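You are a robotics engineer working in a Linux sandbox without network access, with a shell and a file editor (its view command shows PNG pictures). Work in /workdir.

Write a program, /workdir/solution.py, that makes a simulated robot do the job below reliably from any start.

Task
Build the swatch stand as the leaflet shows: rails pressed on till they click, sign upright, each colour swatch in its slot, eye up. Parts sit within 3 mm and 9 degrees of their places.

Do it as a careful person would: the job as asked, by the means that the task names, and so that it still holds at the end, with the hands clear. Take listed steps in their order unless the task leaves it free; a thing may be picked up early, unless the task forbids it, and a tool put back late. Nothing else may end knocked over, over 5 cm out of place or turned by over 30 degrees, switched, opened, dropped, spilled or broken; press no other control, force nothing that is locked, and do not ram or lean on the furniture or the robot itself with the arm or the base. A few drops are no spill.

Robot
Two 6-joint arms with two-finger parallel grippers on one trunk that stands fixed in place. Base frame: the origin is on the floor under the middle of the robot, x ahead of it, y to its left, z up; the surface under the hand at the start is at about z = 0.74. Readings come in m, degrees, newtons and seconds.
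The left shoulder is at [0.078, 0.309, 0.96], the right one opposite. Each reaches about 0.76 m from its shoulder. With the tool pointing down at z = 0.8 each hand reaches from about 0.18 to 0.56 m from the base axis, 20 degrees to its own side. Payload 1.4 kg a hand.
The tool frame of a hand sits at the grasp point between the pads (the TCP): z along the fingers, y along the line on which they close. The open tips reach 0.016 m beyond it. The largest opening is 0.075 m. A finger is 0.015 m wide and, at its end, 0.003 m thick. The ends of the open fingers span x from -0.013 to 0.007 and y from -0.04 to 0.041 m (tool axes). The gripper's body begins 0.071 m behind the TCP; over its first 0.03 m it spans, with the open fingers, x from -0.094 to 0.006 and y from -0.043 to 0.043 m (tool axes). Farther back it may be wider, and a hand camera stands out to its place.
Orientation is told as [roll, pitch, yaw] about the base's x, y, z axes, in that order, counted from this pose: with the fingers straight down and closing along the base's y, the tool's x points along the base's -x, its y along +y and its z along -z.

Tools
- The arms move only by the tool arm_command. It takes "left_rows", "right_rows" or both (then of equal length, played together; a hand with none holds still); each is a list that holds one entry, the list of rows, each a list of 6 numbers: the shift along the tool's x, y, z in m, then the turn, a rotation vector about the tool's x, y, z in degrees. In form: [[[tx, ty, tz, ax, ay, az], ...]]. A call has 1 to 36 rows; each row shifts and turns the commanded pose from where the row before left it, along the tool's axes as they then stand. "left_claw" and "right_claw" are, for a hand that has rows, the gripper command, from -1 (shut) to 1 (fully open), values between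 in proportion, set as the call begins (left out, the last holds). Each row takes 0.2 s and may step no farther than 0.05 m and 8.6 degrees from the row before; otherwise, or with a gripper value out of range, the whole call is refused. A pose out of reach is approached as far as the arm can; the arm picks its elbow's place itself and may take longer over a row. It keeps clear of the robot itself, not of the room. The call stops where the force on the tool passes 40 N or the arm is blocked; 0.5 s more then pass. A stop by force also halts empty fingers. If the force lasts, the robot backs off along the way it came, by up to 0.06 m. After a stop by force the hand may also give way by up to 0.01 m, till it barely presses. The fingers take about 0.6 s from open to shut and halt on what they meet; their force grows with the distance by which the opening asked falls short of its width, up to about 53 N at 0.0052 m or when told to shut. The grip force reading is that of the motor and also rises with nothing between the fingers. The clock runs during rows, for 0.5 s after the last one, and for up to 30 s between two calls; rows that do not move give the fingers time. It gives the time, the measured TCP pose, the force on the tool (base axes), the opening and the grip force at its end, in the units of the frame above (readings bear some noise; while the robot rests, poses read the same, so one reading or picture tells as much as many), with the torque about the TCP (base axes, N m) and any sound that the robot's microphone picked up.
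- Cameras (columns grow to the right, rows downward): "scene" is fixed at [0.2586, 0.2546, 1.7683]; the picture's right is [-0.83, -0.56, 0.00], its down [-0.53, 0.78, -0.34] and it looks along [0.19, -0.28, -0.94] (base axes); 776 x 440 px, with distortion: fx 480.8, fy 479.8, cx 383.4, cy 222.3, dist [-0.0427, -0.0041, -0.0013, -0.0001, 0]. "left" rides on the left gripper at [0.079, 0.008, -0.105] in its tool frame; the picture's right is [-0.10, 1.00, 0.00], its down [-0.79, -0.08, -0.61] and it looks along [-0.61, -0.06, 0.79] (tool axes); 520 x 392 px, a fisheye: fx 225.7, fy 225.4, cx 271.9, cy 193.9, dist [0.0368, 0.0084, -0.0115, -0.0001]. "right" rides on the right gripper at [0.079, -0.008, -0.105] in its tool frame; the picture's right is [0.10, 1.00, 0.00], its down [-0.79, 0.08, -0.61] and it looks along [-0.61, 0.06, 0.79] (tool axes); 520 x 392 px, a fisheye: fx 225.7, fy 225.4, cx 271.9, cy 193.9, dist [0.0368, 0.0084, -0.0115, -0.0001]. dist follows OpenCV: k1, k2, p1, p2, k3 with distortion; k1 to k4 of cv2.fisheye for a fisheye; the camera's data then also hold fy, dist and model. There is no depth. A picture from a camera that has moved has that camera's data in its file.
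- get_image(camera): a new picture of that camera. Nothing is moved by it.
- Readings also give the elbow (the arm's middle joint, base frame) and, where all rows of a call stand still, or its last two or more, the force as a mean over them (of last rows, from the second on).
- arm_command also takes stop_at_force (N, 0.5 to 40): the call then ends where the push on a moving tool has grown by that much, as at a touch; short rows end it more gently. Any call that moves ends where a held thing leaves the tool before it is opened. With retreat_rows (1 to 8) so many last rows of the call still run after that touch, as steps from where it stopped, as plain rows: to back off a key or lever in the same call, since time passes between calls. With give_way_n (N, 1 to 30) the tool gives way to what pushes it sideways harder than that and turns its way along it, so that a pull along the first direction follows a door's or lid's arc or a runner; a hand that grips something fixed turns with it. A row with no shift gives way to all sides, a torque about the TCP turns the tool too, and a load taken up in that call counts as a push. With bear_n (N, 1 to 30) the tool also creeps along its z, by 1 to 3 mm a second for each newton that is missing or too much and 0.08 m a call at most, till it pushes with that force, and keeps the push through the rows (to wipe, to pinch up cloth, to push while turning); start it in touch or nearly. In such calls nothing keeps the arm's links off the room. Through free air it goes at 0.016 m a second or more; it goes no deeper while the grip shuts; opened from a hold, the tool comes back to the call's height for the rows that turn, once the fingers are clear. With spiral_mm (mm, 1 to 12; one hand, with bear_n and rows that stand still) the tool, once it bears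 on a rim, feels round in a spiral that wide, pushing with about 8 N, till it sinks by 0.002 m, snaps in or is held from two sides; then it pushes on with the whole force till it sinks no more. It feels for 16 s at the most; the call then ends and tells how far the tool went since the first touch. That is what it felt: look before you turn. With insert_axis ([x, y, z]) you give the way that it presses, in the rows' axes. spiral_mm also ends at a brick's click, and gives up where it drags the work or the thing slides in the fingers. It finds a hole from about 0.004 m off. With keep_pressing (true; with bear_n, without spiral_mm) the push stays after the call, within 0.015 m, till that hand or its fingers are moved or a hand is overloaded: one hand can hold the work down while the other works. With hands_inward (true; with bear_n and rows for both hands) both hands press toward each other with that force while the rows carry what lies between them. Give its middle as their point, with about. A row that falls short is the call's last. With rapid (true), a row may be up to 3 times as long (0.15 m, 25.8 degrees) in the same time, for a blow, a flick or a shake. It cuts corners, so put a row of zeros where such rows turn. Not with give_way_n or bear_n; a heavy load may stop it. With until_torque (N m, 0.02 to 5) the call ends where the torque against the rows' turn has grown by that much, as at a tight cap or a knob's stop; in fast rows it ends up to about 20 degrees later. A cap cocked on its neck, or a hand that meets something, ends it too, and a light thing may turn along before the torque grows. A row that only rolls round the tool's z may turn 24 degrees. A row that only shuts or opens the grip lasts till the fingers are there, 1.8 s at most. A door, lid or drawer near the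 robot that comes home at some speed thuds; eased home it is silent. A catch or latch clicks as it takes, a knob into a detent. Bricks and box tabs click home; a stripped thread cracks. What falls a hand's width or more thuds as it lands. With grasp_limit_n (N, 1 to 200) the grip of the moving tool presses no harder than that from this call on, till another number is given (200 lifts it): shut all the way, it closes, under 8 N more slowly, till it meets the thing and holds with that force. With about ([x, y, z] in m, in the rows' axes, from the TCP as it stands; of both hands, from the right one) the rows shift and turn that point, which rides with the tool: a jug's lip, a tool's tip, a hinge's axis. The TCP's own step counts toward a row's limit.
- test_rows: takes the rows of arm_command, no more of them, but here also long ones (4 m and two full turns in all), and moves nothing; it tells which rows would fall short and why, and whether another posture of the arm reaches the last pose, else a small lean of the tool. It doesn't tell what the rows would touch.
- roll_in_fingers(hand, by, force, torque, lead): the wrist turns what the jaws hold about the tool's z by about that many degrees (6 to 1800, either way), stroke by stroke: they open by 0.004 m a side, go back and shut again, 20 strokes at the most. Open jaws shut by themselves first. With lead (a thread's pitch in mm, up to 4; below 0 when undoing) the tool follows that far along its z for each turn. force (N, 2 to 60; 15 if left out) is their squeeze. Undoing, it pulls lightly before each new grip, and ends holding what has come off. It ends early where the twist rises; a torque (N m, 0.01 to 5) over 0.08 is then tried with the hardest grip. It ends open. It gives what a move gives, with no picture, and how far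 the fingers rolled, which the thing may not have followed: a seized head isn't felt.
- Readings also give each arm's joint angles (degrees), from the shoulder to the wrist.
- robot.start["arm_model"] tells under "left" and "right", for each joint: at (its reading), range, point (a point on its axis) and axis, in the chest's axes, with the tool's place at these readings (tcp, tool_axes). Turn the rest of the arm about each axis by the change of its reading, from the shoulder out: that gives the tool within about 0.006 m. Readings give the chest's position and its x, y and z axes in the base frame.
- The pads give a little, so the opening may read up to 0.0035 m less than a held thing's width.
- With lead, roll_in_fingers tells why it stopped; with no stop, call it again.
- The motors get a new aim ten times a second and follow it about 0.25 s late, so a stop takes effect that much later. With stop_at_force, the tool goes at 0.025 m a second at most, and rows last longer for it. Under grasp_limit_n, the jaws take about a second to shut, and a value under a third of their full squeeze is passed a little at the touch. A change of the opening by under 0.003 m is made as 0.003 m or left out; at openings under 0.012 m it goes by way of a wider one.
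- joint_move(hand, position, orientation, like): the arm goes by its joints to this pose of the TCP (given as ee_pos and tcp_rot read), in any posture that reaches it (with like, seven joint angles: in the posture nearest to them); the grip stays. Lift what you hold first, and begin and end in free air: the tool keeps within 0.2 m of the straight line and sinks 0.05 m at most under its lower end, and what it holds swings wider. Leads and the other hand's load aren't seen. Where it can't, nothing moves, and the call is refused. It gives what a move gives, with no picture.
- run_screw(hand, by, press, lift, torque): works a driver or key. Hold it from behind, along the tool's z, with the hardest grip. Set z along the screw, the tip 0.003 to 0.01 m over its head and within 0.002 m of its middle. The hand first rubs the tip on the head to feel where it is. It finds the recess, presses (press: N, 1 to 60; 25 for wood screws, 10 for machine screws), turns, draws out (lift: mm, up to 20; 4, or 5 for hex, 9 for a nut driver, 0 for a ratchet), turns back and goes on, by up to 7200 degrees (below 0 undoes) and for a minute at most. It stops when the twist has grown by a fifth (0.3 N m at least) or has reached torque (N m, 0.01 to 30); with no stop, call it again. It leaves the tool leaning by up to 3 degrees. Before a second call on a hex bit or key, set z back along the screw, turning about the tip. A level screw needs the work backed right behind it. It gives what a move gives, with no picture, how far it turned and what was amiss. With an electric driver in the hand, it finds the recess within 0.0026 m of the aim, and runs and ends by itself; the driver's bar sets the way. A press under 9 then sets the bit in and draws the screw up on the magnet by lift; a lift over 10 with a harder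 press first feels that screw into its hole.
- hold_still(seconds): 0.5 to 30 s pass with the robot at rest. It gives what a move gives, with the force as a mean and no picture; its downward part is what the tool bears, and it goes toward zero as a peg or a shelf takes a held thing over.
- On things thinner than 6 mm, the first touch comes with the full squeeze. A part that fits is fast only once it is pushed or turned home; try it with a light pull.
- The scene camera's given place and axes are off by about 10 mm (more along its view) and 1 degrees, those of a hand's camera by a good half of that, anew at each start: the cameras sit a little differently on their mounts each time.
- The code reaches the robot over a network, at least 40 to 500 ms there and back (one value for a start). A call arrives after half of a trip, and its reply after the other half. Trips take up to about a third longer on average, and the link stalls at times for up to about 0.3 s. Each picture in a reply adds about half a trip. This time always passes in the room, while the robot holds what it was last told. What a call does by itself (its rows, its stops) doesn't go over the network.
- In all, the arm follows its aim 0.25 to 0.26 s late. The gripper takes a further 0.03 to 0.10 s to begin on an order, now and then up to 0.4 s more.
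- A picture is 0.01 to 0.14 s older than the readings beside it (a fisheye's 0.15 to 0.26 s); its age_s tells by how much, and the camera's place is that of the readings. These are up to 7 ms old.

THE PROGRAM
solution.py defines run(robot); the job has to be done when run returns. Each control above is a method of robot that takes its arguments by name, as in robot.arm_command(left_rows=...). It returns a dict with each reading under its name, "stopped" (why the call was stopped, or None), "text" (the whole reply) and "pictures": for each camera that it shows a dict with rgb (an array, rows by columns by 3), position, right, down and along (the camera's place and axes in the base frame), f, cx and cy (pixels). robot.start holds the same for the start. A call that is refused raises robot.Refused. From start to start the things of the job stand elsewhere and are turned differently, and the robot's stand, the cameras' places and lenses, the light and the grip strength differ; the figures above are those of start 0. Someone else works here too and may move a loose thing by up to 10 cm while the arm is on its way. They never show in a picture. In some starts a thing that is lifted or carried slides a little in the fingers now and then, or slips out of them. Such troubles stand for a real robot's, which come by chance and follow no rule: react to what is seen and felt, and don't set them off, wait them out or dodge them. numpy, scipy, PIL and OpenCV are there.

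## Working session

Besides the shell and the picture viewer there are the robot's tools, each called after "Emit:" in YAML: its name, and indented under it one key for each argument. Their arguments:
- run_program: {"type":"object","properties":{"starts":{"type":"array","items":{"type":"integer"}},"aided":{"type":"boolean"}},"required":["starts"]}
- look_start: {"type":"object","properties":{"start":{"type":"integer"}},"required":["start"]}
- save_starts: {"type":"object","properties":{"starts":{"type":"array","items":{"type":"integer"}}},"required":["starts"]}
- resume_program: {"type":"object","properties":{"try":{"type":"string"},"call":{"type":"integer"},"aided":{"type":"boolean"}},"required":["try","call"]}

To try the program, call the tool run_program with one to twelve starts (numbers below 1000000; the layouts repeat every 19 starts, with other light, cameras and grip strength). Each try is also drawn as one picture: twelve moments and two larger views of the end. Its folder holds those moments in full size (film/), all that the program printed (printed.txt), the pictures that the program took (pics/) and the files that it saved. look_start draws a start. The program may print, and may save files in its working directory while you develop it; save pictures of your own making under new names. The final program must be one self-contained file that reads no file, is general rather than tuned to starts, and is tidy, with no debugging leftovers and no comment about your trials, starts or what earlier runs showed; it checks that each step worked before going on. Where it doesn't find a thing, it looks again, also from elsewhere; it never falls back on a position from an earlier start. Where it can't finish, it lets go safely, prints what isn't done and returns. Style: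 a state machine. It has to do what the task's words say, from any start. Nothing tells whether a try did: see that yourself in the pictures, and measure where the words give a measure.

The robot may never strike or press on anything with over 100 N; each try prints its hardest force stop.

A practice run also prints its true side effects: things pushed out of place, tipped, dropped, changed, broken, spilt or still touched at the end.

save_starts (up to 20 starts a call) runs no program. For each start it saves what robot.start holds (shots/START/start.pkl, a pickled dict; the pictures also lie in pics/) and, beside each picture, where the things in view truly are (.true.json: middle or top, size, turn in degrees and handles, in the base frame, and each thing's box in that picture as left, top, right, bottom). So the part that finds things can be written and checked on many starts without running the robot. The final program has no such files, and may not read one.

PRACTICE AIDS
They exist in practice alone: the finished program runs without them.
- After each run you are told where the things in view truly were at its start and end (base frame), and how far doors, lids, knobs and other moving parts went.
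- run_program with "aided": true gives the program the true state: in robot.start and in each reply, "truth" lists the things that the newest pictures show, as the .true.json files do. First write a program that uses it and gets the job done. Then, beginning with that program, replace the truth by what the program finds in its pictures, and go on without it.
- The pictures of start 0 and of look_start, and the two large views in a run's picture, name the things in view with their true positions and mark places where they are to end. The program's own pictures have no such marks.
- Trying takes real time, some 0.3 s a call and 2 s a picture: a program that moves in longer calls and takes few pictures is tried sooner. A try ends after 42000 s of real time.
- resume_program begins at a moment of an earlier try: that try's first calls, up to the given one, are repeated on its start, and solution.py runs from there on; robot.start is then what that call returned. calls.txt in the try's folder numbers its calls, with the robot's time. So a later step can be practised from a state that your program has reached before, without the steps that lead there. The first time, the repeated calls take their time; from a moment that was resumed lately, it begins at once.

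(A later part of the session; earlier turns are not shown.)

```bash
cd /workdir; sed -n 1,520p src/a_base.py
```

```text
"""Builds the swatch stand: rails on the plinth, swatches in their slots, sign in the ridge.

Lengths are in mm and angles in degrees unless a name says otherwise. Both hand cameras feed one
Kalman filter that holds the poses of all parts and the errors of the arms; a state machine (Job)
picks, places and checks one part after the other.
"""
import re
import time
from copy import copy
from functools import cache
from itertools import product

import cv2
import numpy as np
from scipy.optimize import linear_sum_assignment
from scipy.spatial.transform import Rotation

# ---------------------------------------------------------------- geometry

UP = np.array([0.0, 0.0, 1.0])
TOOL_DOWN = np.diag([-1.0, 1.0, -1.0])
TABLE_Z = 740.0


def rx(angle):
    c, s = np.cos(np.radians(angle)), np.sin(np.radians(angle))
    return np.array([[1, 0, 0], [0, c, -s], [0, s, c]])


def ry(angle):
    c, s = np.cos(np.radians(angle)), np.sin(np.radians(angle))
    return np.array([[c, 0, s], [0, 1, 0], [-s, 0, c]])


def rz(angle):
    c, s = np.cos(np.radians(angle)), np.sin(np.radians(angle))
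    return np.array([[c, -s, 0], [s, c, 0], [0, 0, 1]])


def unit(vector):
    return vector / np.linalg.norm(vector)


def pose(position=(0, 0, 0), rotation=np.eye(3)):
    T = np.eye(4)
    T[:3, :3], T[:3, 3] = rotation, position
    return T


def inv(T):
    return pose(-T[:3, :3].T @ T[:3, 3], T[:3, :3].T)


def apply(T, points):
    return np.asarray(points, float) @ T[:3, :3].T + T[:3, 3]


def shifted(T, shift):
    return pose(T[:3, 3] + shift, T[:3, :3])


def nudged(T, step):
    """T shifted by step[:3] and turned about its own origin by step[3:] (rad), in its parent's axes."""
    return pose(T[:3, 3] + step[:3], Rotation.from_rotvec(step[3:]).as_matrix() @ T[:3, :3])


def difference(A, B):
    """The step for which nudged(A, step) is B."""
    return np.r_[B[:3, 3] - A[:3, 3], Rotation.from_matrix(B[:3, :3] @ A[:3, :3].T).as_rotvec()]


def distance(A, B):
    step = difference(A, B)
    return np.linalg.norm(step[:3]), np.degrees(np.linalg.norm(step[3:]))


def yaw_of(T):
    return np.degrees(np.arctan2(T[1, 0], T[0, 0]))


def wrap(angle, period=360):
    return (angle + period / 2) % period - period / 2


def tool_pose(position, yaw=0, lean=0, tilt=0):
    """A tool pointing down, leaning its tips away from its camera and tilted across the jaws."""
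    return pose(position, rz(yaw) @ rx(tilt) @ ry(-lean) @ TOOL_DOWN)


def ring(corners):
    """Each corner of a closed outline with the next one."""
    return zip(corners, corners[1:] + corners[:1])


def spread(shift, turn):
    """Six standard deviations (mm, rad) from one or three values each in mm and degrees."""
    return np.r_[np.broadcast_to(shift, 3), np.radians(np.broadcast_to(turn, 3))]


def frame_twists(origin, axes):
    """World twists (velocity at the world origin, turn) of shifts along and turns about given axes."""
    return np.block([[axes, np.cross(origin, axes.T).T], [np.zeros((3, 3)), axes]])


# ---------------------------------------------------------------- estimation

class Belief:
    """Joint covariance of everything that is estimated; each owner keeps its own mean."""

    def __init__(self):
        self.cov = np.zeros((0, 0))
        self.owners = []

    def add(self, owner, sigma):
        start = len(self.cov)
        owner.block = np.arange(start, start + len(sigma))
        self.cov = np.pad(self.cov, (0, len(sigma)))
        self.owners.append(owner)
        self.loosen(owner.block, sigma)

    def loosen(self, block, sigma):
        self.cov[block, block] += np.square(sigma)

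    def fade(self, block, keep, sigma):
        """Keeps only a share of what is known of a block and fills up with a fresh prior."""
        keep = np.broadcast_to(keep, len(block))
        self.cov[block] *= keep[:, None]
        self.cov[:, block] *= keep
        self.loosen(block, sigma * np.sqrt(1 - keep ** 2))

    def shift(self, step):
        for owner in self.owners:
            if step[owner.block].any():
                owner.nudge(step[owner.block])

    def save(self):
        return self.cov.copy(), [(owner.parent, owner.mean) for owner in self.owners]

    def restore(self, saved):
        self.cov = saved[0].copy()
        for owner, (parent, mean) in zip(self.owners, saved[1]):
            owner.parent, owner.mean = parent, mean


class Frame:
    """An estimated pose (mean) in a parent frame; no parent means the robot's base."""

    def __init__(self, belief, parent=None, mean=np.eye(4), sigma=np.zeros(6)):
        self.belief, self.parent, self.mean = belief, parent, mean
        belief.add(self, sigma)

    @property
    def T(self):
        return self.parent.T @ self.mean if self.parent else self.mean

    def nudge(self, step):
        self.mean = nudged(self.mean, step)

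    def put(self, parent, mean, sigma):
        self.parent, self.mean = parent, mean
        self.belief.fade(self.block, 0.0, sigma)

    def loosen(self, sigma, pivot=None):
        """Allows for a motion by shifts and by turns about a pivot, both in the parent's axes."""
        lever = np.zeros(3) if pivot is None else pivot - self.mean[:3, 3]
        motions = frame_twists(lever, np.eye(3)) * sigma
        self.belief.cov[np.ix_(self.block, self.block)] += motions @ motions.T

    def twists(self):
        """World twist of this frame for each entry of the belief."""
        G = self.parent.twists() if self.parent else np.zeros((6, len(self.belief.cov)))
        G[:, self.block] = frame_twists(self.T[:3, 3], self.parent.T[:3, :3] if self.parent else np.eye(3))
        return G


# ---------------------------------------------------------------- arms

UPPER_ARM, FOREARM, FOREARM_BEND, WRIST_LINK = 264.0, 252.24, 13.76, 74.0
WRIST_TO_TCP = np.array([44.0, 0.0, 166.3])
STEADY_REACH = UPPER_ARM + FOREARM - 5
JOINT_LOW = np.array([-120, -88, 0, -88, -88, -118])
JOINT_HIGH = np.array([120, 118, 175, 88, 88, 118])
OFFSET_SIGMA = np.radians([1.0, 1.0, 1.0, 2.0, 2.5, 2.5])
SAG = np.radians([0.0, 0.0, 1.6, 2.9, 1.7, 0.0])
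SAG_SIGMA = np.radians([0.0, 1.0, 1.5, 3.0, 3.0, 2.0])
PLAY_SIGMA = np.radians([0.1, 0.08, 0.1, 0.2, 0.3, 0.3])
BACKLASH = np.array([0.1, 0, 0, 0, 0, 0.04])
STIFFNESS = np.array([80, 80, 80, 10, 10, 10])
FRICTION_LAG = np.array([0.25, 0.3, 0.25, 0.4, 0.4, 0.4])


def frame_room(T):
    """How far the hand's camera is in front of or above the robot's frame."""
    x, _, z = apply(T, (79, 0, -105))
    return max(x - 200, z - 870)


class Arm:
    """One arm: kinematics, latest readings, and the estimated difference between read and true joints.

    The difference (mean, rad) is a fixed offset, a sag under the hand's weight and a changing play;
    the slack of the gears comes on top of it.
    """

    def __init__(self, name, belief, start):
        self.name, self.belief = name, belief
        self.side = 1 if name == "left" else -1
        self.base = np.array([60.0, 300.0 * self.side, 960.0])
        self.mean = np.r_[np.zeros(6), SAG, np.zeros(6)]
        belief.add(self, np.r_[OFFSET_SIGMA, SAG_SIGMA, PLAY_SIGMA])
        self.parent = self.joints = self.held = self.grip_width = self.cached = None
        self.slack, self.astray = np.zeros(6), False
        self.read(start)
        self.command, self.gain, self.sides = self.reading, np.ones(3, np.float32), np.tile(SIDE_LIGHT, (8, 1))
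        self.droop, self.friction, self.heading = np.zeros(6), FRICTION_LAG.copy(), np.zeros(6)
        self.mount = inv(self.reading) @ camera_pose(start["pictures"][name])
        self.camera = Frame(belief, self, self.mount, spread((6, 4, 8), 0.5))

    def read(self, reply):
        roll, pitch, yaw = reply[self.name + "_tcp_rot"]
        self.reading = pose(1000 * np.array(reply[self.name + "_ee_pos"]), rz(yaw) @ ry(pitch) @ rx(roll) @ TOOL_DOWN)
        self.opening = 1000 * reply[self.name + "_opening"]
        joints = self.inverse(self.reading)[0]
        if self.joints is not None:
            self.slack = np.clip(self.slack - (joints - self.joints), -BACKLASH, BACKLASH)
            self.forget_play(np.exp(-np.abs(joints - self.joints).mean() / 3 - np.abs(joints - self.joints) / 2))
        self.joints = joints

    def forget_play(self, keep):
        self.belief.fade(self.block[12:], keep, PLAY_SIGMA)
        self.mean = np.r_[self.mean[:12], self.mean[12:] * keep]

    def nudge(self, step):
        self.mean = self.mean + step

    def chain(self, q):
        """TCP pose, and a point on and the direction of each joint axis."""
        plane = rz(q[0])
        shoulder = self.base + plane[:, 0] * 20
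        elbow = shoulder + plane @ ry(q[1]) @ UP * UPPER_ARM
        fold = elbow + plane @ ry(q[1] + q[2] - FOREARM_BEND) @ UP * FOREARM
        link = plane @ ry(q[1] + q[2] + q[3] - 180)
        wrist = fold - link[:, 2] * WRIST_LINK
        hand = link @ rx(q[4]) @ rz(q[5])
        T = pose(wrist + hand @ TOOL_DOWN @ WRIST_TO_TCP, hand @ TOOL_DOWN)
        points = np.array([self.base, shoulder, elbow, fold, wrist, wrist])
        return T, points, np.array([UP, plane[:, 1], plane[:, 1], plane[:, 1], link[:, 0], hand[:, 2]])

    def inverse(self, T):
        """Joint angles for a TCP pose, and the room left to the nearest limit (mm of reach or degrees)."""
        wrist = T[:3, 3] - T[:3, :3] @ WRIST_TO_TCP - self.base
        azimuth = np.degrees(np.arctan2(wrist[1], wrist[0]))
        M = rz(-azimuth) @ T[:3, :3] @ TOOL_DOWN
        pitch = np.arctan2(M[0, 2], M[2, 2])
        out = np.hypot(*wrist[:2]) - 20 + WRIST_LINK * np.sin(pitch)
        high = wrist[2] + WRIST_LINK * np.cos(pitch)
        span = np.hypot(out, high)
        bend = np.arccos(np.clip((span ** 2 - UPPER_ARM ** 2 - FOREARM ** 2) / (2 * UPPER_ARM * FOREARM), -1, 1))
        shoulder = np.arctan2(out, high) - np.arctan2(FOREARM * np.sin(bend), UPPER_ARM + FOREARM * np.cos(bend))
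        elbow = bend + np.radians(FOREARM_BEND)
        q = np.r_[azimuth, np.degrees([shoulder, elbow, pitch + np.pi - shoulder - elbow,
                                       np.arcsin(np.clip(-M[1, 2], -1, 1)), np.arctan2(M[1, 0], M[1, 1])])]
        return q, min(STEADY_REACH - span, (q - JOINT_LOW).min(), (JOINT_HIGH - q).min())

    def levers(self, q):
        """Lever (m) of the hand's weight about each joint."""
        T, points, axes = self.chain(q)
        return (axes * np.cross(T[:3, 3] - 130 * T[:3, 2] - points, -UP)).sum(1) / 1000

    def error(self, q):
        return np.degrees(self.mean[:6] + self.mean[6:12] * self.levers(q) + self.mean[12:]) + self.slack

    @property
    def T(self):
        """Where the tool truly is."""
        if not self.cached or self.cached[0] is not self.joints or self.cached[1] is not self.mean:
            self.cached = self.joints, self.mean, self.chain(self.joints + self.error(self.joints))[0]
        return self.cached[2]

    def twists(self):
        _, points, axes = self.chain(self.joints + self.error(self.joints))
        joint = np.vstack([np.cross(points, axes).T, axes.T])
        G = np.zeros((6, len(self.belief.cov)))
        G[:, self.block] = np.hstack([joint, joint * self.levers(self.joints), joint])
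        return G

    def aim(self, T):
        """The joint readings at which the tool truly is at T."""
        q = self.inverse(T)[0]
        return q - self.error(q)

    def commanded(self, q):
        """The pose to command so that the joints come to these readings, the elbow kept bent: near full
        stretch the arm does not hold steady."""
        q = q + self.droop
        q = q + max(0, FOREARM_BEND + 14 - q[2]) * np.array([0, -0.49, 1, -0.51, 0, 0])
        return self.chain(np.clip(q, JOINT_LOW, JOINT_HIGH))[0]

    def wind_up(self, force, point):
        """How far the joints have to be commanded beyond their place to exert a force (N) at a point."""
        _, points, axes = self.chain(self.joints + self.error(self.joints))
        return np.degrees((axes * np.cross(point - points, force)).sum(1) / 1000 / STIFFNESS)

    def learn_lag(self, travel):
        """Splits what the joints fell short of their command into a droop and a friction part."""
        surprise = self.inverse(self.command)[0] - self.joints - self.droop - self.heading * self.friction
        surprise *= (travel * self.heading > 0.05) | (surprise * self.heading > 0)
        self.droop += 0.55 * surprise
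        self.friction = np.clip(self.friction + 0.12 * surprise * self.heading, 0.1, 1.5)

    def room(self, T):
        """The least margin of a true tool pose to the joint limits, the reach and the robot's own frame."""
        q, room = self.inverse(T)
        if room < -10:
            return room
        read = self.chain(q - self.error(q))[0]
        return min(room, self.inverse(read)[1], frame_room(read))


# ---------------------------------------------------------------- parts

COLOURS = dict(
    table=(174, 155, 120), tray=(172, 165, 146), wood=(218, 184, 132), plinth=(80, 80, 82), bevel=(58, 58, 58),
    steel=(150, 150, 152), sign=(228, 228, 228), finger=(70, 70, 72),
    white=(230, 230, 230), grey=(150, 155, 160), brown=(150, 108, 80), black=(58, 57, 55),
    green=(70, 160, 95), teal=(55, 162, 160), blue=(70, 108, 205), purple=(130, 85, 185),
    red=(198, 65, 60), orange=(238, 125, 55), yellow=(232, 198, 55), pink=(225, 118, 165))
SIDE_LIGHT = np.array([0.63, 0.59, 0.54])
OTHER_LIGHTS = np.array([(0.38, 0.35, 0.31), (1.15, 1.13, 1.1)])
SUNLIGHT = 1.25
ROWS = dict(high=("white", "grey", "brown", "black"), middle=("green", "teal", "blue", "purple"),
            low=("red", "orange", "yellow", "pink"))
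RAIL_HEIGHT = dict(low=16, middle=32, high=48)
RAIL_Y = dict(low=-62, middle=-14, high=34)
SLOT_X, SLOT_DEPTH, RIDGE_DEPTH, CHAMFER = (-60, -20, 20, 60), 10, 14, 1.5
SLAB, RAIL_Z, RIDGE_TOP, RIDGE_Y, TENON_X, TENON_TOP = 13, 13.4, 27, 78.5, 87, 22
CORNER = 8
TRAY_FLOOR, STRIP_TOP, SIGN_STRIP_X = 4, 16, 100
TRAY_PLACES = tuple(product((-85, -25), (-70, 0, 70)))


class Body(Frame):
    """A part made of convex pieces, with dark holes in top faces and the edges that cameras can follow.

    Its origin is the middle of its underside, x runs along it and z is up. Each piece lies between
    a low and a high bound along each of the normals, the first three of which are x, y and z.
    Its bars (a frame at the fingertips' height, and a width) are what it can be slid by.
    """

    def __init__(self, belief, name, slants=()):
        super().__init__(belief)
        self.name, self.kind, self.holder, self.seat = name, name, None, None
        self.normals = np.array([*np.eye(3), *slants])
        self.low, self.high = np.zeros((2, 0, len(self.normals)))
        self.colour, self.points, self.tangents = np.zeros((3, 0, 3))
        self.holes, self.bars = np.zeros((0, 6)), []

    def piece(self, corners, colour):
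        bounds = np.array(corners) @ self.normals.T
        self.low, self.high = np.vstack([self.low, bounds.min(0)]), np.vstack([self.high, bounds.max(0)])
        self.colour = np.vstack([self.colour, COLOURS[colour]])

    def box(self, low, high, colour, edges="tvb"):
        """Adds a box with its top (t), vertical (v) and bottom (b) edges."""
        self.piece([low, high], colour)
        corners = [(low[0], low[1]), (high[0], low[1]), (high[0], high[1]), (low[0], high[1])]
        for a, b in ring(corners):
            ends = dict(t=((*a, high[2]), (*b, high[2])), b=((*a, low[2]), (*b, low[2])),
                        v=((*a, low[2]), (*a, high[2])))
            for kind in edges:
                self.edge(*ends[kind])

    def turn_over(self):
        """Turns the estimate over about the part's length, which leaves its outline much the same."""
        self.mean = self.mean @ pose(self.height * UP, rx(180))

    def outside(self, points):
        """How far each point lies outside each piece's box along x, y and z (below 0: between its faces)."""
        local = apply(inv(self.T), points)[:, None]
        return np.maximum(self.low[:, :3] - local, local - self.high[:, :3])

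    def hole(self, x, y, z, half_x, half_y, chamfer=CHAMFER):
        self.holes = np.vstack([self.holes, (x, y, z, half_x, half_y, chamfer)])
        for rim in {0, chamfer}:
            corners = [(x + i * (half_x + rim), y + j * (half_y + rim), z - chamfer + rim)
                       for i, j in ((-1, -1), (1, -1), (1, 1), (-1, 1))]
            for a, b in ring(corners):
                self.edge(a, b, trim=0.5 + rim)

    def edge(self, a, b, step=2.0, trim=1.5):
        run = np.subtract(b, a, dtype=float)
        length = np.linalg.norm(run)
        count = max(1, round((length - 2 * trim) / step))
        along = trim + (np.arange(count) + 0.5) / count * (length - 2 * trim)
        self.points = np.vstack([self.points, a + along[:, None] * run / length])
        self.tangents = np.vstack([self.tangents, np.tile(run * step / length, (count, 1))])


def make_plinth(belief):
    body = Body(belief, "plinth")
    body.box((-105, -92, 5), (105, 92, SLAB - 2), "bevel", "tb")
    body.box((-103, -90, 3), (103, 90, SLAB), "plinth", "t")
    body.box((-95, RIDGE_Y - 9, SLAB), (95, RIDGE_Y + 9, RIDGE_TOP), "plinth", "tv")
    body.hole(0, RIDGE_Y, RIDGE_TOP, 85.4, 2.3)
    body.bars.append((pose((0, RIDGE_Y, SLAB + 3.5)), 18))
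    for x, y in product((-TENON_X, TENON_X), RAIL_Y.values()):
        body.box((x - 5, y - 2, SLAB), (x + 5, y + 2, TENON_TOP - 0.6), "steel", "t")
    return body


def make_tray(belief):
    body = Body(belief, "tray")
    body.box((-127.5, -135, 0), (127.5, 135, TRAY_FLOOR), "tray", "")
    for a, b in (((-127.5, -135), (-127.5, 135)), ((-127.5, -135), (127.5, -135)), ((-127.5, 135), (127.5, 135))):
        body.edge((*a, 0), (*b, 0))
    for side in (-1, 1):
        body.box((126 * side - 1.5, -135, TRAY_FLOOR), (126 * side + 1.5, 135, 12), "tray", "tb" if side < 0 else "")
        body.box((-127.5, 133.5 * side - 1.5, TRAY_FLOOR), (127.5, 133.5 * side + 1.5, 12), "tray", "tb")
    for x in sorted({x for x, _ in TRAY_PLACES}):
        body.box((x - 7, -105, TRAY_FLOOR), (x + 7, 105, STRIP_TOP), "tray")
        body.bars.append((pose((x, 0, TRAY_FLOOR + 3.5), rz(90)), 14))
    return body


def make_rail(belief, name):
    body = Body(belief, name + " rail")
    body.kind, body.height, body.width, body.depth = "rail", RAIL_HEIGHT[name], 22, TENON_TOP - RAIL_Z
    body.box((-99, -11, 0), (99, 11, body.height), "wood")
    for x in SLOT_X:
        body.hole(x, 0, body.height, 15.35, 2.3)
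    for x in (-TENON_X, TENON_X):
        body.hole(x, 0, body.height, 5.9, 2.3)
    return body


def make_swatch(belief):
    body = Body(belief, "swatch", [ry(angle) @ UP for angle in (-60, -30, 30, 60)])
    body.kind, body.height, body.width, body.depth = "swatch", 50, 4, SLOT_DEPTH
    half = [(15, 0)] + [(15 - CORNER, 50 - CORNER) + CORNER / ry(15)[0, 0] * ry(angle)[::2, 2] for angle in (75, 45, 15)]
    outline = half + [(-x, z) for x, z in half[::-1]]
    body.piece([(x, y, z) for x, z in outline for y in (-2, 2)], "grey")
    for (a, b), y in product(ring(outline), (-2, 2)):
        body.edge((a[0], y, a[1]), (b[0], y, b[1]), trim=0.06 * np.hypot(a[0] - b[0], a[1] - b[1]))
    return body


def make_sign(belief):
    body = Body(belief, "sign")
    body.kind, body.height, body.width, body.depth = "sign", 128, 4, RIDGE_DEPTH
    body.box((-85, -2, 0), (85, 2, 128), "sign")
    for z, names in zip((119.7, 108.5, 97.2), ROWS.values()):
        for x, name in zip((11, 30.5, 50, 69.5), names):
            corners = [(x + i * 8.5, -2.02, z + j * 5) for i, j in ((-1, -1), (1, -1), (1, 1), (-1, 1))]
            body.piece([*corners, (x, 0, z)], name)
            for a, b in ring(corners):
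                body.edge(a, b, step=4)
    return body


def make_leaflet(belief):
    body = Body(belief, "leaflet")
    body.box((150, -215, 0), (330, 215, 300), "sign", "")
    return body


# ---------------------------------------------------------------- vision

OPPONENT = np.array([[1 / 3, 1 / 3, 1 / 3], [1.5, -1.5, 0], [0.9, 0.9, -1.8]], np.float32)
EDGE_NOISE = 0.35
ON_LEVEL = spread((5, 5, 0.3), (0.1, 0.1, 3))
FACE_SPOTS = np.array(list(product((-9, -3, 3, 9), (0,), range(5, 46, 5))))
FINGER_OUTER = np.array([[7.2, 2.6, 13.6], [7.15, 5.35, -1], [7.25, 7.64, -14.2], [7.3, 15.9, -34], [7.3, 23.4, -52]])
FINGER_INNER = np.array([[-37.55, 1.58, -24], [-23.5, 0.5, -9], [-12.4, 0.05, 4], [-1.4, 0.17, 15]])
FINGER_TIP = np.array([[7.6, 0.9, 12.2], [7.4, 1.7, 12.85]])
FINGER_ROOT = np.array([[7.3, 27, -60], [7.3, 0, -60], [7.3, 0, 14], [-70, 4, -58]])


def camera_pose(picture):
    U, _, V = np.linalg.svd(np.array([picture["right"], picture["down"], picture["along"]]).T)
    return pose(1000 * np.array(picture["position"]), U @ V)


def sample(image, pixels):
    flat = pixels.reshape(-1, 2).astype(np.float32)
    grid = np.pad(flat, ((0, -len(flat) % 1024), (0, 0))).reshape(-1, 1024, 2)
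    values = cv2.remap(image, grid, None, cv2.INTER_LINEAR, borderMode=cv2.BORDER_REPLICATE)
    return values.reshape(-1, 3)[:len(flat)].reshape(*pixels.shape[:-1], 3)


def cast(bodies, eye, rays, tints=()):
    """Range, colour and outward normal of what unit rays from the eye meet first.
    A body with a tint shows that colour all over, as a top face does."""
    reach = np.where(rays[:, 2] < -1e-3, (TABLE_Z - eye[2]) / np.minimum(rays[:, 2], -1e-3), 9e3)
    colour, facing = np.tile(np.array(COLOURS["table"], float), (len(rays), 1)), np.tile(UP, (len(rays), 1))
    for body in bodies:
        T = body.T
        normals = T[:3, :3] @ body.normals.T
        start, way = (eye - T[:3, 3]) @ normals, rays @ normals
        way[np.abs(way) < 1e-9] = 1e-9
        a, b = (body.low.min(0) - start) / way, (body.high.max(0) - start) / way
        leave = np.maximum(a, b).min(1)
        near = np.nonzero((np.minimum(a, b).max(1) < np.minimum(leave, reach)) & (leave > 0))[0]
        if not len(near):
            continue
        a, b = (body.low - start) / way[near, None], (body.high - start) / way[near, None]
        walls = np.minimum(a, b)
        enter = walls.max(2)
        enter[(enter > np.maximum(a, b).min(2)) | (enter < 0)] = np.inf
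        hit = np.nonzero(enter.min(1) < reach[near])[0]
        piece, near = enter[hit].argmin(1), near[hit]
        face, reach[near] = walls[hit, piece].argmax(1), enter[hit, piece]
        colour[near], facing[near] = body.colour[piece], -np.sign(way[near, face, None]) * normals.T[face]
        if body in tints:
            colour[near], facing[near] = tints[body], UP
        start, way = start[:3], way[:, :3]
        off = (start + way[near] * reach[near, None])[:, None] - body.holes[:, :3]
        ray, hole = np.nonzero((np.abs(off[..., :2]) < body.holes[:, 3:5] + body.holes[:, 5:]).all(2) & (np.abs(off[..., 2]) < 1e-3))
        mouth = near[ray]
        deeper = body.holes[hole, 5] / np.abs(way[mouth, 2])
        reach[mouth] += deeper
```

```bash
cd /workdir; sed -n 520,1010p src/a_base.py
```

```text
        reach[mouth] += deeper
        colour[mouth[(np.abs(off[ray, hole, :2] + way[mouth, :2] * deeper[:, None]) < body.holes[hole, 3:5]).all(1)]] *= 0.42
    return reach, colour, facing


def exposed(colour, limit):
    """A colour as the camera shows it: near its limit, colours wash out."""
    washed = np.clip(0.8 * ((colour / limit).max(-1, keepdims=True) - 0.8), 0, 0.6)
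    return np.minimum(colour, limit) * (1 - washed) + limit * washed


def colour_gap(seen, own, limit, light):
    """How unlike its own colour a surface looks, below 1 for what shade or this much light can do."""
    lit = exposed(np.outer(np.linspace(0.59, max(light, 0.59), 6), own * SIDE_LIGHT / SIDE_LIGHT[1]), limit)
    seen, lit, own = (np.log(np.add(rgb, 20)) @ OPPONENT.T for rgb in (seen, lit, own))
    return np.linalg.norm((seen - lit) / (0.75, 0.25, 0.3) / (1, *[1 + 1.5 * np.hypot(*own[1:])] * 2), axis=-1).min()


def octant(facing):
    return np.round(np.arctan2(facing[..., 1], facing[..., 0]) / (np.pi / 4)).astype(int) % 8


def shaded(colour, facing, side_light):
    return colour * (1 + (side_light - 1) * np.minimum(1 - facing[:, 2:], 1.2))


class View:
    """A picture from a hand's fisheye camera, in brightness and two colour differences."""

    def __init__(self, arm, picture, scene):
        self.arm, self.camera = arm, arm.camera
        self.rgb = picture["rgb"].astype(np.float32)
        self.focal = np.array([picture["f"], picture["fy"]])
        self.centre = np.array([picture["cx"], picture["cy"]])
        self.lens = np.r_[picture["dist"][3::-1], 1]
        self.clear = self.clear_of_gripper()
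        self.gain, self.sides = self.measure_light(scene)
        self.levels = {0: self.rgb * self.gain @ OPPONENT.T}
        self.tints = {}

    def measure_light(self, scene):
        """The gain for each colour channel that makes top faces as bright as the models,
        and how much light falls on the side faces of each octant."""
        arm, pixels = self.arm, np.mgrid[50:480:6, 20:240:6].reshape(2, -1).T
        reach, colour, facing = cast(scene, self.camera.T[:3, 3], self.rays(pixels))
        actual = sample(self.rgb, pixels) + 1
        usable = self.sees(pixels) & (reach < 450) & (colour.min(1) > 110)
        top = usable & (facing[:, 2] > 0.9) & (actual.min(1) > 60)
        if top.sum() > 60:
            arm.gain = np.median((colour / actual)[top], 0).astype(np.float32)
        light, arm.sides = actual * arm.gain / colour, arm.sides.copy()
        side = usable & (np.abs(facing[:, 2]) < 0.3) & (light.min(1) > 0.3) & (np.ptp(np.log(light / SIDE_LIGHT), axis=1) < 0.4)
        for k in range(8):
            some = light[side & (octant(facing) == k)]
            if len(some) > 15:
                arm.sides[k] = np.percentile(some, 60, 0)
        return arm.gain, arm.sides

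    def face_colour(self, swatch, scene):
        """The colour of a swatch's face, if enough of it shows."""
        eye, spots = self.camera.T[:3, 3], apply(swatch.T, FACE_SPOTS)
        ranges = np.linalg.norm(spots - eye, axis=1)
        rays, pixels = (spots - eye) / ranges[:, None], self.project(spots)
        slant = np.abs(rays @ swatch.T[:3, 1])
        shows = self.sees(pixels) & (slant > ranges / 600) & (cast(scene, eye, rays)[0] > ranges - 3 / (slant + 1e-6))
        return np.median(sample(self.rgb, pixels[shows]), 0) * self.gain if shows.sum() >= 8 else None

    def take_tints(self, swatches, scene):
        """Notes how the swatches look in this light, where that suits their own colours."""
        for swatch in swatches:
            colour = self.face_colour(swatch, scene)
            if colour is not None and colour_gap(colour, swatch.colour[0], 255 * self.gain, 1.3 * self.sides.max()) < 1:
                self.tints[swatch] = colour
            else:
                self.tints.pop(swatch, None)

    def blurred(self, sigma):
        if sigma not in self.levels:
            self.levels[sigma] = cv2.GaussianBlur(self.levels[0], (0, 0), sigma)
        return self.levels[sigma]

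    def project(self, points, T=None):
        T = self.camera.T if T is None else T
        local = (points - T[:3, 3]) @ T[:3, :3]
        radius = np.hypot(local[..., 0], local[..., 1]) + 1e-9
        angle = np.minimum(np.arctan2(radius, local[..., 2]), 1.5)
        return local[..., :2] * (angle * np.polyval(self.lens, angle ** 2) / radius)[..., None] * self.focal + self.centre

    def rays(self, pixels):
        plane = (pixels - self.centre) / self.focal
        angle = radius = np.linalg.norm(plane, axis=-1) + 1e-12
        for _ in range(4):
            angle = radius / np.polyval(self.lens, angle ** 2)
        return np.concatenate([plane * (np.sin(angle) / radius)[..., None], np.cos(angle)[..., None]], -1) @ self.camera.T[:3, :3].T

    def finger(self, points, side):
        """Points of a finger, in the tool's axes, at the present opening."""
        return (points + (0, self.arm.opening / 2, 0)) * (1, side, 1)

    def clear_of_gripper(self):
        height, width = self.rgb.shape[:2]
        clear = np.zeros((height, width), np.uint8)
        cv2.circle(clear, (width // 2, height // 2), 245, 1, -1)
        front = self.project(np.array([[8, y, -56] for y in np.linspace(-75, 75, 9)]), self.camera.mean)
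        cv2.fillPoly(clear, [np.vstack([front, (front[-1, 0], height), (front[0, 0], height)]).astype(np.int32)], 0)
        for side in (-1, 1):
            for outline in (np.vstack([FINGER_OUTER, FINGER_ROOT[:3]]), np.vstack([FINGER_ROOT[2:0:-1], FINGER_ROOT[3:], FINGER_INNER])):
                outline = np.linspace(outline, np.roll(outline, -1, 0), 5, axis=1).reshape(-1, 3)
                pixels = self.project(self.finger(outline, side), self.camera.mean)
                cv2.fillPoly(clear, [pixels.round().astype(np.int32)], 0)
        return cv2.erode(clear, np.ones((7, 7), np.uint8), borderValue=0).astype(bool)

    def hide(self, points):
        """Leaves out the part of the picture that something convex covers."""
        hull = cv2.convexHull(self.project(points).round().astype(np.int32))
        cover = cv2.fillConvexPoly(np.zeros(self.clear.shape, np.uint8), hull, 1)
        self.clear &= ~cv2.dilate(cover, np.ones((5, 5), np.uint8)).astype(bool)

    def sees(self, pixels):
        at = np.clip(pixels + 0.5, 0, np.array(self.clear.shape[::-1]) - 1).astype(int)
        return self.clear[at[..., 1], at[..., 0]]


class Marks:
    """Points on visible edges, each with the steps of colour that are expected across it in different light
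    and with the axes of its body along which a shift would show there."""

    def __init__(self, view, points, tangents, owners, axes):
        self.view, self.points, self.owners = view, points, owners
        self.pixels = view.project(points)
        run = view.project(points + tangents) - self.pixels
        self.length = np.linalg.norm(run, axis=1) + 1e-9
        self.along = run / self.length[:, None]
        self.across = self.along[:, ::-1] * (1, -1)
        self.crosses = np.abs(tangents @ axes) < 0.5 * np.linalg.norm(tangents, axis=1, keepdims=True)
        self.step = np.zeros((len(points), 1, 3), np.float32)

    def __len__(self):
        return len(self.points)

    def only(self, which):
        some = copy(self)
        vars(some).update({name: value[which] for name, value in vars(self).items() if name != "view"})
        return some

    @classmethod
    def on_bodies(cls, view, bodies, scene, gap=2.5, any_light=True):
        marks = cls(view, np.vstack([apply(b.T, b.points) for b in bodies]),
                    np.vstack([b.tangents @ b.T[:3, :3].T for b in bodies]),
                    np.concatenate([np.full(len(b.points), k) for k, b in enumerate(bodies)]), bodies[0].T[:3, :3])
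        spaced = np.diff(np.floor(np.cumsum(np.minimum(marks.length / gap, 1)) + 1e-6), prepend=-1) > 0
        marks = marks.only(spaced & view.sees(marks.pixels) & (marks.length > 0.25))
        eye = view.camera.T[:3, 3]
        ranges = np.linalg.norm(marks.points - eye, axis=1)
        marks = marks.only(cast(scene, eye, (marks.points - eye) / ranges[:, None])[0] > ranges - 1.2)
        beside = marks.pixels[:, None] + np.array([-1.6, -0.25, 0.25, 1.6])[:, None] * marks.across[:, None]
        reach, colour, facing = cast(scene, eye, view.rays(beside.reshape(-1, 2)), view.tints)
        looks = [shaded(colour, facing, view.sides[octant(facing)])]
        if any_light:
            in_front = reach < np.linalg.norm(marks.points - eye, axis=1).repeat(4) + 8
            looks += [looks[0] * SUNLIGHT ** in_front[:, None], *(shaded(colour, facing, light) for light in OTHER_LIGHTS)]
        colours = np.stack(looks, 1).reshape(-1, 4, len(looks), 3)
        steps = np.diff(np.minimum(colours, 255 * view.gain) @ OPPONENT.T, axis=1)
        sizes = np.linalg.norm(steps[:, :, 0], axis=2)
        marks.step = steps[:, 1].astype(np.float32)
        outward = np.sign(reach[2::4] - reach[1::4])[:, None]
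        for k, body in enumerate(bodies):
            own = marks.owners == k
            if body in view.tints and own.any():
                beyond = sample(view.blurred(1), marks.pixels[own] + 6 * outward[own] * marks.across[own])
                marks.step[own, 1:] = marks.step[own, :1]
                marks.step[own, 0] = outward[own] * (beyond - OPPONENT @ view.tints[body])
        return marks.only((sizes[:, 1] > 14) & (sizes[:, 0] + sizes[:, 2] < 0.45 * sizes[:, 1]))

    @classmethod
    def on_fingers(cls, view):
        points, tangents = [], []
        for side, line in product((-1, 1), (FINGER_OUTER, FINGER_TIP, FINGER_INNER)):
            line = apply(view.arm.T, view.finger(line, side))
            for a, b in zip(line, line[1:]):
                points += [a + (b - a) * t for t in np.linspace(0.1, 0.9, 8)]
                tangents += [(b - a) * side / 8] * 8
        marks = cls(view, np.array(points), np.array(tangents), np.zeros(len(points), int), np.zeros((3, 3)))
        marks.step[:] = OPPONENT @ np.subtract(COLOURS["table"], COLOURS["finger"])
        return marks

    def match(self, change):
        """Part of a colour change that lies along each mark's step, and how well it fits (0 to 1)."""
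        sizes = np.linalg.norm(self.step, axis=2, keepdims=True) + 1e-6
        along = np.max([np.einsum("...c,...c->...", change, way) for way in (self.step / np.maximum(sizes, 14)).swapaxes(0, 1)], 0)
        strength = np.clip(along / (0.3 * sizes[:, 0, 0] + 8), -0.3, 1)
        return along, strength * along ** 2 / (np.einsum("...c,...c->...", change, change) + 1e-3)

    def agreement(self, pixels, blur=0):
        image, reach = self.view.blurred(blur), self.across * (1 + 0.8 * blur)
        return self.match(sample(image, pixels + reach) - sample(image, pixels - reach))[1]

    def scores(self, pixels, blur=0):
        """The mean agreement of the marks that show a shift along x, y and z, and that of all."""
        agreement = self.agreement(pixels, blur)
        mean = agreement.sum(-1, keepdims=True) / (len(self) + 3)
        return np.concatenate([(agreement @ self.crosses + 4 * mean) / (self.crosses.sum(0) + 4) + 0.05, mean], -1)

    def score(self):
        return self.scores(self.pixels).min() if len(self) else 0.0

    def evidence(self):
        """How much more speaks for these edges than against them."""
        return np.sum(self.agreement(self.pixels) - 0.3) if len(self) else 0.0

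    def find(self, pixels, radius):
        """Offset across each mark to the best edge within the radius, and that edge's quality."""
        offsets = np.arange(-radius - 1.5, radius + 1.51, 0.5)
        line = pixels + offsets[:, None, None] * self.across
        profile = sum(sample(self.view.levels[0], line + t * self.along) for t in (-1, 0, 1)) / 3
        strength, quality = self.match(profile[4:] - profile[:-4])
        peak = (strength[1:-1] >= strength[:-2]) & (strength[1:-1] > strength[2:])
        rank = np.maximum(quality[1:-1], 0) * peak * np.exp(-0.5 * (offsets[3:-3, None] / radius) ** 2)
        best, each = rank.argmax(0) + 1, np.arange(len(self))
        before, at, after = (strength[best + k, each] for k in (-1, 0, 1))
        fine = np.clip(0.25 * (before - after) / np.minimum(before - 2 * at + after, -1e-6), -0.5, 0.5)
        return offsets[2:-2][best] + fine, quality[best, each] * (rank.max(0) > 0)

    def link(self, twists):
        """Notes how each mark moves, in space and in the picture, with m twists of its owner relative to the camera."""
        rate = np.stack([self.view.project(self.points + 0.01 * e) - self.pixels for e in np.eye(3)], -1) / 0.01
        twists = twists[self.owners]
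        self.motion = twists[:, :3] + np.cross(twists[:, 3:], self.points[:, :, None], axis=1)
        self.slope = np.einsum("nc,ncd,ndm->nm", self.across, rate, self.motion)

    def moved(self, steps):
        return self.view.project(self.points + np.tensordot(steps, self.motion, (-1, -1)))

    def information(self, weight):
        """What the marks tell, in units of the prior; their errors are taken to average out only in part."""
        weight = weight * min(1, 25 / (weight.sum() + 1e-9)) / EDGE_NOISE ** 2
        return self.slope.T @ (self.slope * weight[:, None]) + np.eye(self.slope.shape[1]), weight

    def solve(self, step, spent, radii):
        """Robust least squares for a step in units of the prior, of which some is spent already."""
        for radius in radii:
            offset, quality = self.find(self.moved(step), radius)
            wanted, noise = self.slope @ step + offset, max(radius / 4, EDGE_NOISE)
            for scale in (2 * noise, noise, noise):
                information, weight = self.information(quality / (1 + ((wanted - self.slope @ step) / scale) ** 2))
                step = np.linalg.solve(information, self.slope.T @ (weight * wanted) - spent)
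        return step, information


def fit(view, frames, make_marks, need, close=False):
    """Updates the belief from the edges of some frames in a view, without a search if they are known
    to be close. Returns the agreement (0 to 1); below the needed one nothing is changed."""
    belief = view.camera.belief
    saved = belief.save()
    G = np.vstack([frame.twists() - view.camera.twists() for frame in frames])
    variance, axes = np.linalg.eigh(G @ belief.cov @ G.T)
    used = variance > 1e-10
    basis = belief.cov @ G.T @ axes[:, used] / np.sqrt(variance[used])
    twists = (G @ basis).reshape(len(frames), 6, -1)
    spent = np.zeros(used.sum())
    for radii in ((6, 4, 3, 2), (3, 2, 1.5), (1.5, 1.5))[2 * close:]:
        marks = make_marks()
        if len(marks) < 8:
            belief.restore(saved)
            return 0.0
        marks.link(twists)
        step = np.zeros(len(spent)) if close or spent.any() else search(marks, radii)
        step, information = marks.solve(step, spent, radii[-3:])
        belief.shift(basis @ step)
        spent = spent + step
    score = make_marks().score()
    if score < need:
        belief.restore(saved)
    else:
        belief.cov -= basis @ (np.eye(len(spent)) - np.linalg.inv(information)) @ basis.T
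    return score


def search(marks, radii):
    """The best starting step among random draws: first from the prior, then along the edges that fit."""
    random = np.random.default_rng(0)
    some = marks.only(np.argsort(random.random(len(marks)) * (marks.crosses @ marks.crosses.sum(0).clip(1) ** -1.0 + 1e-9) ** -0.7)[:200])
    best = none = np.zeros(marks.slope.shape[1])
    weight = np.zeros(len(marks))
    for tries in (8, 4):
        root = np.linalg.cholesky(np.linalg.inv(marks.information(weight)[0]))
        blur = np.sqrt(2 * np.mean(np.sum((some.slope @ root) ** 2, 1)))
        if blur < 1.2:
            break
        draws = best + np.vstack([none, 1.3 * random.normal(size=(int(min(300 * tries, 60 * blur ** 2)), len(none))) @ root.T])
        scores = some.agreement(some.moved(draws), 2).mean(1)
        steps = [best] + [some.solve(draws[k], none, radii)[0] for k in np.argsort(-scores)[:tries]]
        best = max(steps, key=lambda step: marks.scores(marks.moved(step)).mean() - 0.002 * step @ step)
        scores = marks.scores(marks.moved(best))[:3]
        if scores.min() > 0.55:
            break
        weight = 1.0 * ~marks.crosses[:, scores.argmin()]
    return best


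def family(holder, scene):
    """A body and everything that sits in it."""
    return [holder] + [part for body in scene if body.parent is holder for part in family(body, scene)]


def no_bonus(view, T, shifts):
    return 0.0


def scan(view, bodies, poses, shifts, blur, bonus=no_bonus):
    """Tries the first body, with what sits in it, at each pose with each shift. Returns placings, best first."""
    tried, body = [], bodies[0]
    before, body.parent = (body.parent, body.mean), None
    for body.mean in poses:
        marks = Marks.on_bodies(view, bodies, bodies, gap=5, any_light=False)
        if len(marks) < 8:
            continue
        marks = marks.only(np.unique(np.linspace(0, len(marks) - 1, 70).astype(int)))
        pixels = view.project(marks.points + shifts[:, None])
        seen = view.sees(pixels)
        scores = 2 * (marks.agreement(pixels, blur) * seen).sum(1) / (seen.sum(1) + len(marks)) + bonus(view, body.T, shifts)
        tried += [(scores[k], shifted(body.T, shifts[k])) for k in np.argsort(-scores)[:12]]
    body.parent, body.mean = before
    return [T for _, T in sorted(tried, key=lambda item: -item[0])[:150]]


def distinct(poses, count):
    kept = []
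    for T in poses:
        if len(kept) < count and not any(np.all(np.less(distance(T, other), (8, 6))) for other in kept):
            kept.append(T)
    return kept


def choose(views, body, scene, guesses, sigma, need, bonus=no_bonus):
    """Fits a body to the views from each guess and leaves it at the best result. Returns its score, or 0."""
    belief, bodies, scene = body.belief, family(body, scene), list(dict.fromkeys(scene + [body]))
    camera, start, best, result = views[0].camera, belief.save(), 0, None
    for T in distinct(guesses, len(guesses)):
        body.put(None, T, sigma)
        for view in views:
            fit(view, bodies, lambda: Marks.on_bodies(view, bodies, scene), 0.1)
        marks = [Marks.on_bodies(view, bodies, scene) for view in views]
        count = sum(map(len, marks))
        score = sum(each.score() * len(each) for each in marks) / (count + 10) + np.sum(bonus(views[0], body.T, np.zeros((1, 3))))
        if score > need and (score - 0.2) * np.sqrt(count) > best:
            best, result = (score - 0.2) * np.sqrt(count), (body.T, inv(camera.T) @ body.T, score)
        belief.restore(start)
    if not result:
        return 0.0
    body.put(None, result[0], sigma * (6, 6, 1, 1, 1, 3))
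    for _ in range(2):
        G = body.twists() - camera.twists()
        twist = frame_twists(body.T[:3, 3], np.eye(3)) @ difference(body.T, camera.T @ result[1])
        belief.shift(belief.cov @ G.T @ np.linalg.solve(G @ belief.cov @ G.T, twist))
    for view in views:
        fit(view, bodies, lambda: Marks.on_bodies(view, bodies, scene), 0.1, close=view is views[0])
    return result[2]


def hunt(views, body, scene, poses, shifts, need, blur=2, tries=8, bonus=no_bonus):
    """Searches views for a body that rests on something level."""
    guesses = [T for view in views for T in distinct(scan(view, family(body, scene), poses, shifts, blur, bonus), tries)]
    return choose(views, body, scene, guesses, ON_LEVEL, need, bonus)


def apart_from(bodies, part):
    """A bonus that rules out placings at which a part would lie inside other bodies."""
    def bonus(view, T, shifts):
        core = apply(T, np.linspace(-0.8, 0.8, 5)[:, None] * (part.high[0, 0], 0, 0) + (0, 0, part.height / 2))
        inside = [(body.outside((core + shifts[:, None]).reshape(-1, 3)) < part.width / 4).all(2) for body in bodies if body is not part]
        return -1.0 * np.any([each.reshape(len(shifts), -1).any(1) for each in inside], 0)
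    return bonus


def novelty(view, part, scene):
    """A picture in three layers: how much better a part's colour suits each pixel than that of what is known
    to be there (-1 to 1), blurred and set off against its surroundings; the same sharp; the range of what is known."""
    pixels = np.stack(np.mgrid[:view.clear.shape[0]:2, :view.clear.shape[1]:2][::-1], -1)
    flat = pixels.reshape(-1, 2)
    reach, known, _ = cast(scene, view.camera.T[:3, 3], view.rays(flat))
    seen, shows = sample(cv2.GaussianBlur(view.rgb, (0, 0), 1), flat) * view.gain, view.sees(flat)
    table = shows & (known == COLOURS["table"]).all(1)
    known[table] = np.median(seen[table], 0)

    def gap(colour, lights):
        looks = (np.minimum(colour * light, 255 * view.gain) for light in lights)
        return np.min([np.linalg.norm(np.log((seen + 20) / (look + 20)) @ OPPONENT.T / (3, 1, 1), axis=1) for look in looks], 0)

    shades = SIDE_LIGHT ** np.c_[0:2:0.5]
    own = gap(part.colour[0], [SUNLIGHT, *shades])
    other = np.where((known == part.colour[0]).all(1), own - 0.1, gap(known, shades))
    suits = (shows * np.minimum((other - own) / 0.15, 1.5 - own / 0.2).clip(-1, 1)).reshape(pixels.shape[:2])
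    around = cv2.GaussianBlur(suits, (0, 0), 0.4 * part.height + 6)
    layers = np.dstack([cv2.GaussianBlur(suits, (0, 0), 1.5) - np.maximum(around, around / 3), suits, reach.reshape(suits.shape)])
    return cv2.resize(layers.astype(np.float32), view.clear.shape[::-1])


class Silhouette:
    """Judges poses of a part by how well it covers, in some views, what is new and of its colour."""

    def __init__(self, views, part, scene):
        self.layers = {view: novelty(view, part, scene) for view in views}
        self.apart = apart_from([body for body in scene if body.kind == part.kind], part)
        low, high = part.low[0, :3] + 1.5, part.high[0, :3] - 1.5
        self.points = np.array(list(product(*map(np.linspace, low, high, np.clip((high - low) // 12, 2, 8).astype(int)))))

    def cover(self, points, sharp):
        total = -np.maximum(TABLE_Z - points[..., 2], 0) / 5
        for view, layers in self.layers.items():
            values = sample(layers, view.project(points))
            shows = np.linalg.norm(points - view.camera.T[:3, 3], axis=-1) < values[..., 2] + 4
            total += values[..., int(sharp)] * shows / len(self.layers)
        return total.mean(-1)

    def refined(self, T):
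        """The pose after a random search in ever smaller steps."""
        random = np.random.default_rng(0)
        for size in np.geomspace(5, 0.5, 24):
            steps = random.normal(size=(100, 6)) * spread(size, size) * (random.random((100, 6)) < 0.5)
            turns = Rotation.from_rotvec(steps[:, 3:]).as_matrix() @ T[:3, :3]
            best = self.cover(self.points @ turns.swapaxes(1, 2) + (T[:3, 3] + steps[:, :3])[:, None], size < 2).argmax()
            T = nudged(T, steps[best])
        return T

    def guesses(self, poses, shifts):
        """The best poses at the most promising place, and one at each of three others."""
        covers, found = np.array([self.cover(apply(T, self.points) + shifts[:, None], False) for T in poses]), []
        for count in (3, 1, 1, 1):
            near = np.linalg.norm(shifts - shifts[covers.max(0).argmax()], axis=1) < 50
            ranking = np.argsort(-covers[:, near].max(1))
            found += distinct([shifted(poses[k], shifts[near][covers[k, near].argmax()]) for k in ranking], count)
            covers[:, near] = -np.inf
        return [self.refined(T) for T in found]

    def bonus(self, view, T, shifts):
        return 3 * np.minimum(self.cover(apply(T, self.points) + shifts[:, None], True) - 0.03, 0) + self.apart(view, T, shifts)


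def slots_agree(view, rail, scene):
    """Whether the face that a rail turns to the camera, its top or its underside, shows slots or none as it should.
    None if that cannot be told."""
    eye = view.camera.T[:3, 3]
    top = bool(apply(inv(rail.T), eye)[2] > rail.height / 2)
    spots = apply(rail.T, list(product(range(-74, 75, 3), range(-9, 10), (rail.height * top,))))
    pixels, ranges = view.project(spots), np.linalg.norm(spots - eye, axis=1)
    rays = (spots - eye) / ranges[:, None]
    shows = view.sees(pixels) & (np.abs(rays @ rail.T[:3, 2]) > ranges / 600) & (cast(scene, eye, rays)[0] > ranges - 3)
    bright = sample(view.rgb, pixels).mean(1).reshape(-1, 19)[shows.reshape(-1, 19).all(1), 2:-2] + 10
    if len(bright) < 12:
        return None
    flanks = np.minimum(np.maximum.accumulate(bright, 1), np.maximum.accumulate(bright[:, ::-1], 1)[:, ::-1])
    dips = (bright / flanks).min(1)
    return top if np.median(dips) < 0.75 else not top if np.percentile(dips, 25) > 0.9 else None


def swatch_contrast(view, T, shifts):
    """How far the places for swatches in a tray stand out from the gaps beside them (0 to 0.5)."""
    spots = apply(T, [[(x, y + side, 36) for side in (0, -33, 33)] for x, y in TRAY_PLACES])
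    colours = sample(view.blurred(2), view.project(spots + shifts[:, None, None]))
    contrast = np.linalg.norm(colours[:, :, 1:] - colours[:, :, :1], axis=3).min(2)
    return 0.5 * np.minimum(contrast / 70, 1).mean(1)


def swatch_colour(views, swatch):
    """The colour of a swatch in a tray: the hue of its face, as bright as its top edge is beside the strip's top."""
    def colour(view, spots):
        pixels = view.project(apply(swatch.T, list(spots)))
        return np.median(sample(view.rgb, pixels), 0) * view.gain + 1, view.sees(pixels).mean()

    face, ratios = colour(views[0], product(range(-9, 10, 3), (0,), range(26, 45, 3)))[0], []
    for view in views:
        top, shows = colour(view, product(range(-6, 7, 2), (0,), (swatch.height,)))
        strip = colour(view, product((-31, -26, -21, 21, 26, 31), (-3, 0, 3), (STRIP_TOP - TRAY_FLOOR,)))[0]
        ratios += [top.mean() / strip.mean()] * (1 + 4 * int(shows > 0.5))
    return face / face.mean() * np.median(ratios) * np.mean(COLOURS["tray"] * SIDE_LIGHT)


def name_colours(colours, names):
    """Gives each measured colour a different one of the names."""
    def features(rgb):
        return np.log(np.asarray(rgb, float) + 15) @ OPPONENT.T
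    lit = [COLOURS[name] * SIDE_LIGHT for name in names]
    cost = np.linalg.norm(features(colours)[:, None] - features(lit), axis=2)
    return [names[k] for k in linear_sum_assignment(cost ** 2)[1]]


def grid(half_x, half_y, step_x, step_y, rotation=np.eye(3)):
    xs, ys = (step * np.arange(-(half // step), half // step + 1) for half, step in ((half_x, step_x), (half_y, step_y)))
    return np.array([(x, y, 0) for x in xs for y in ys]) @ rotation.T
```

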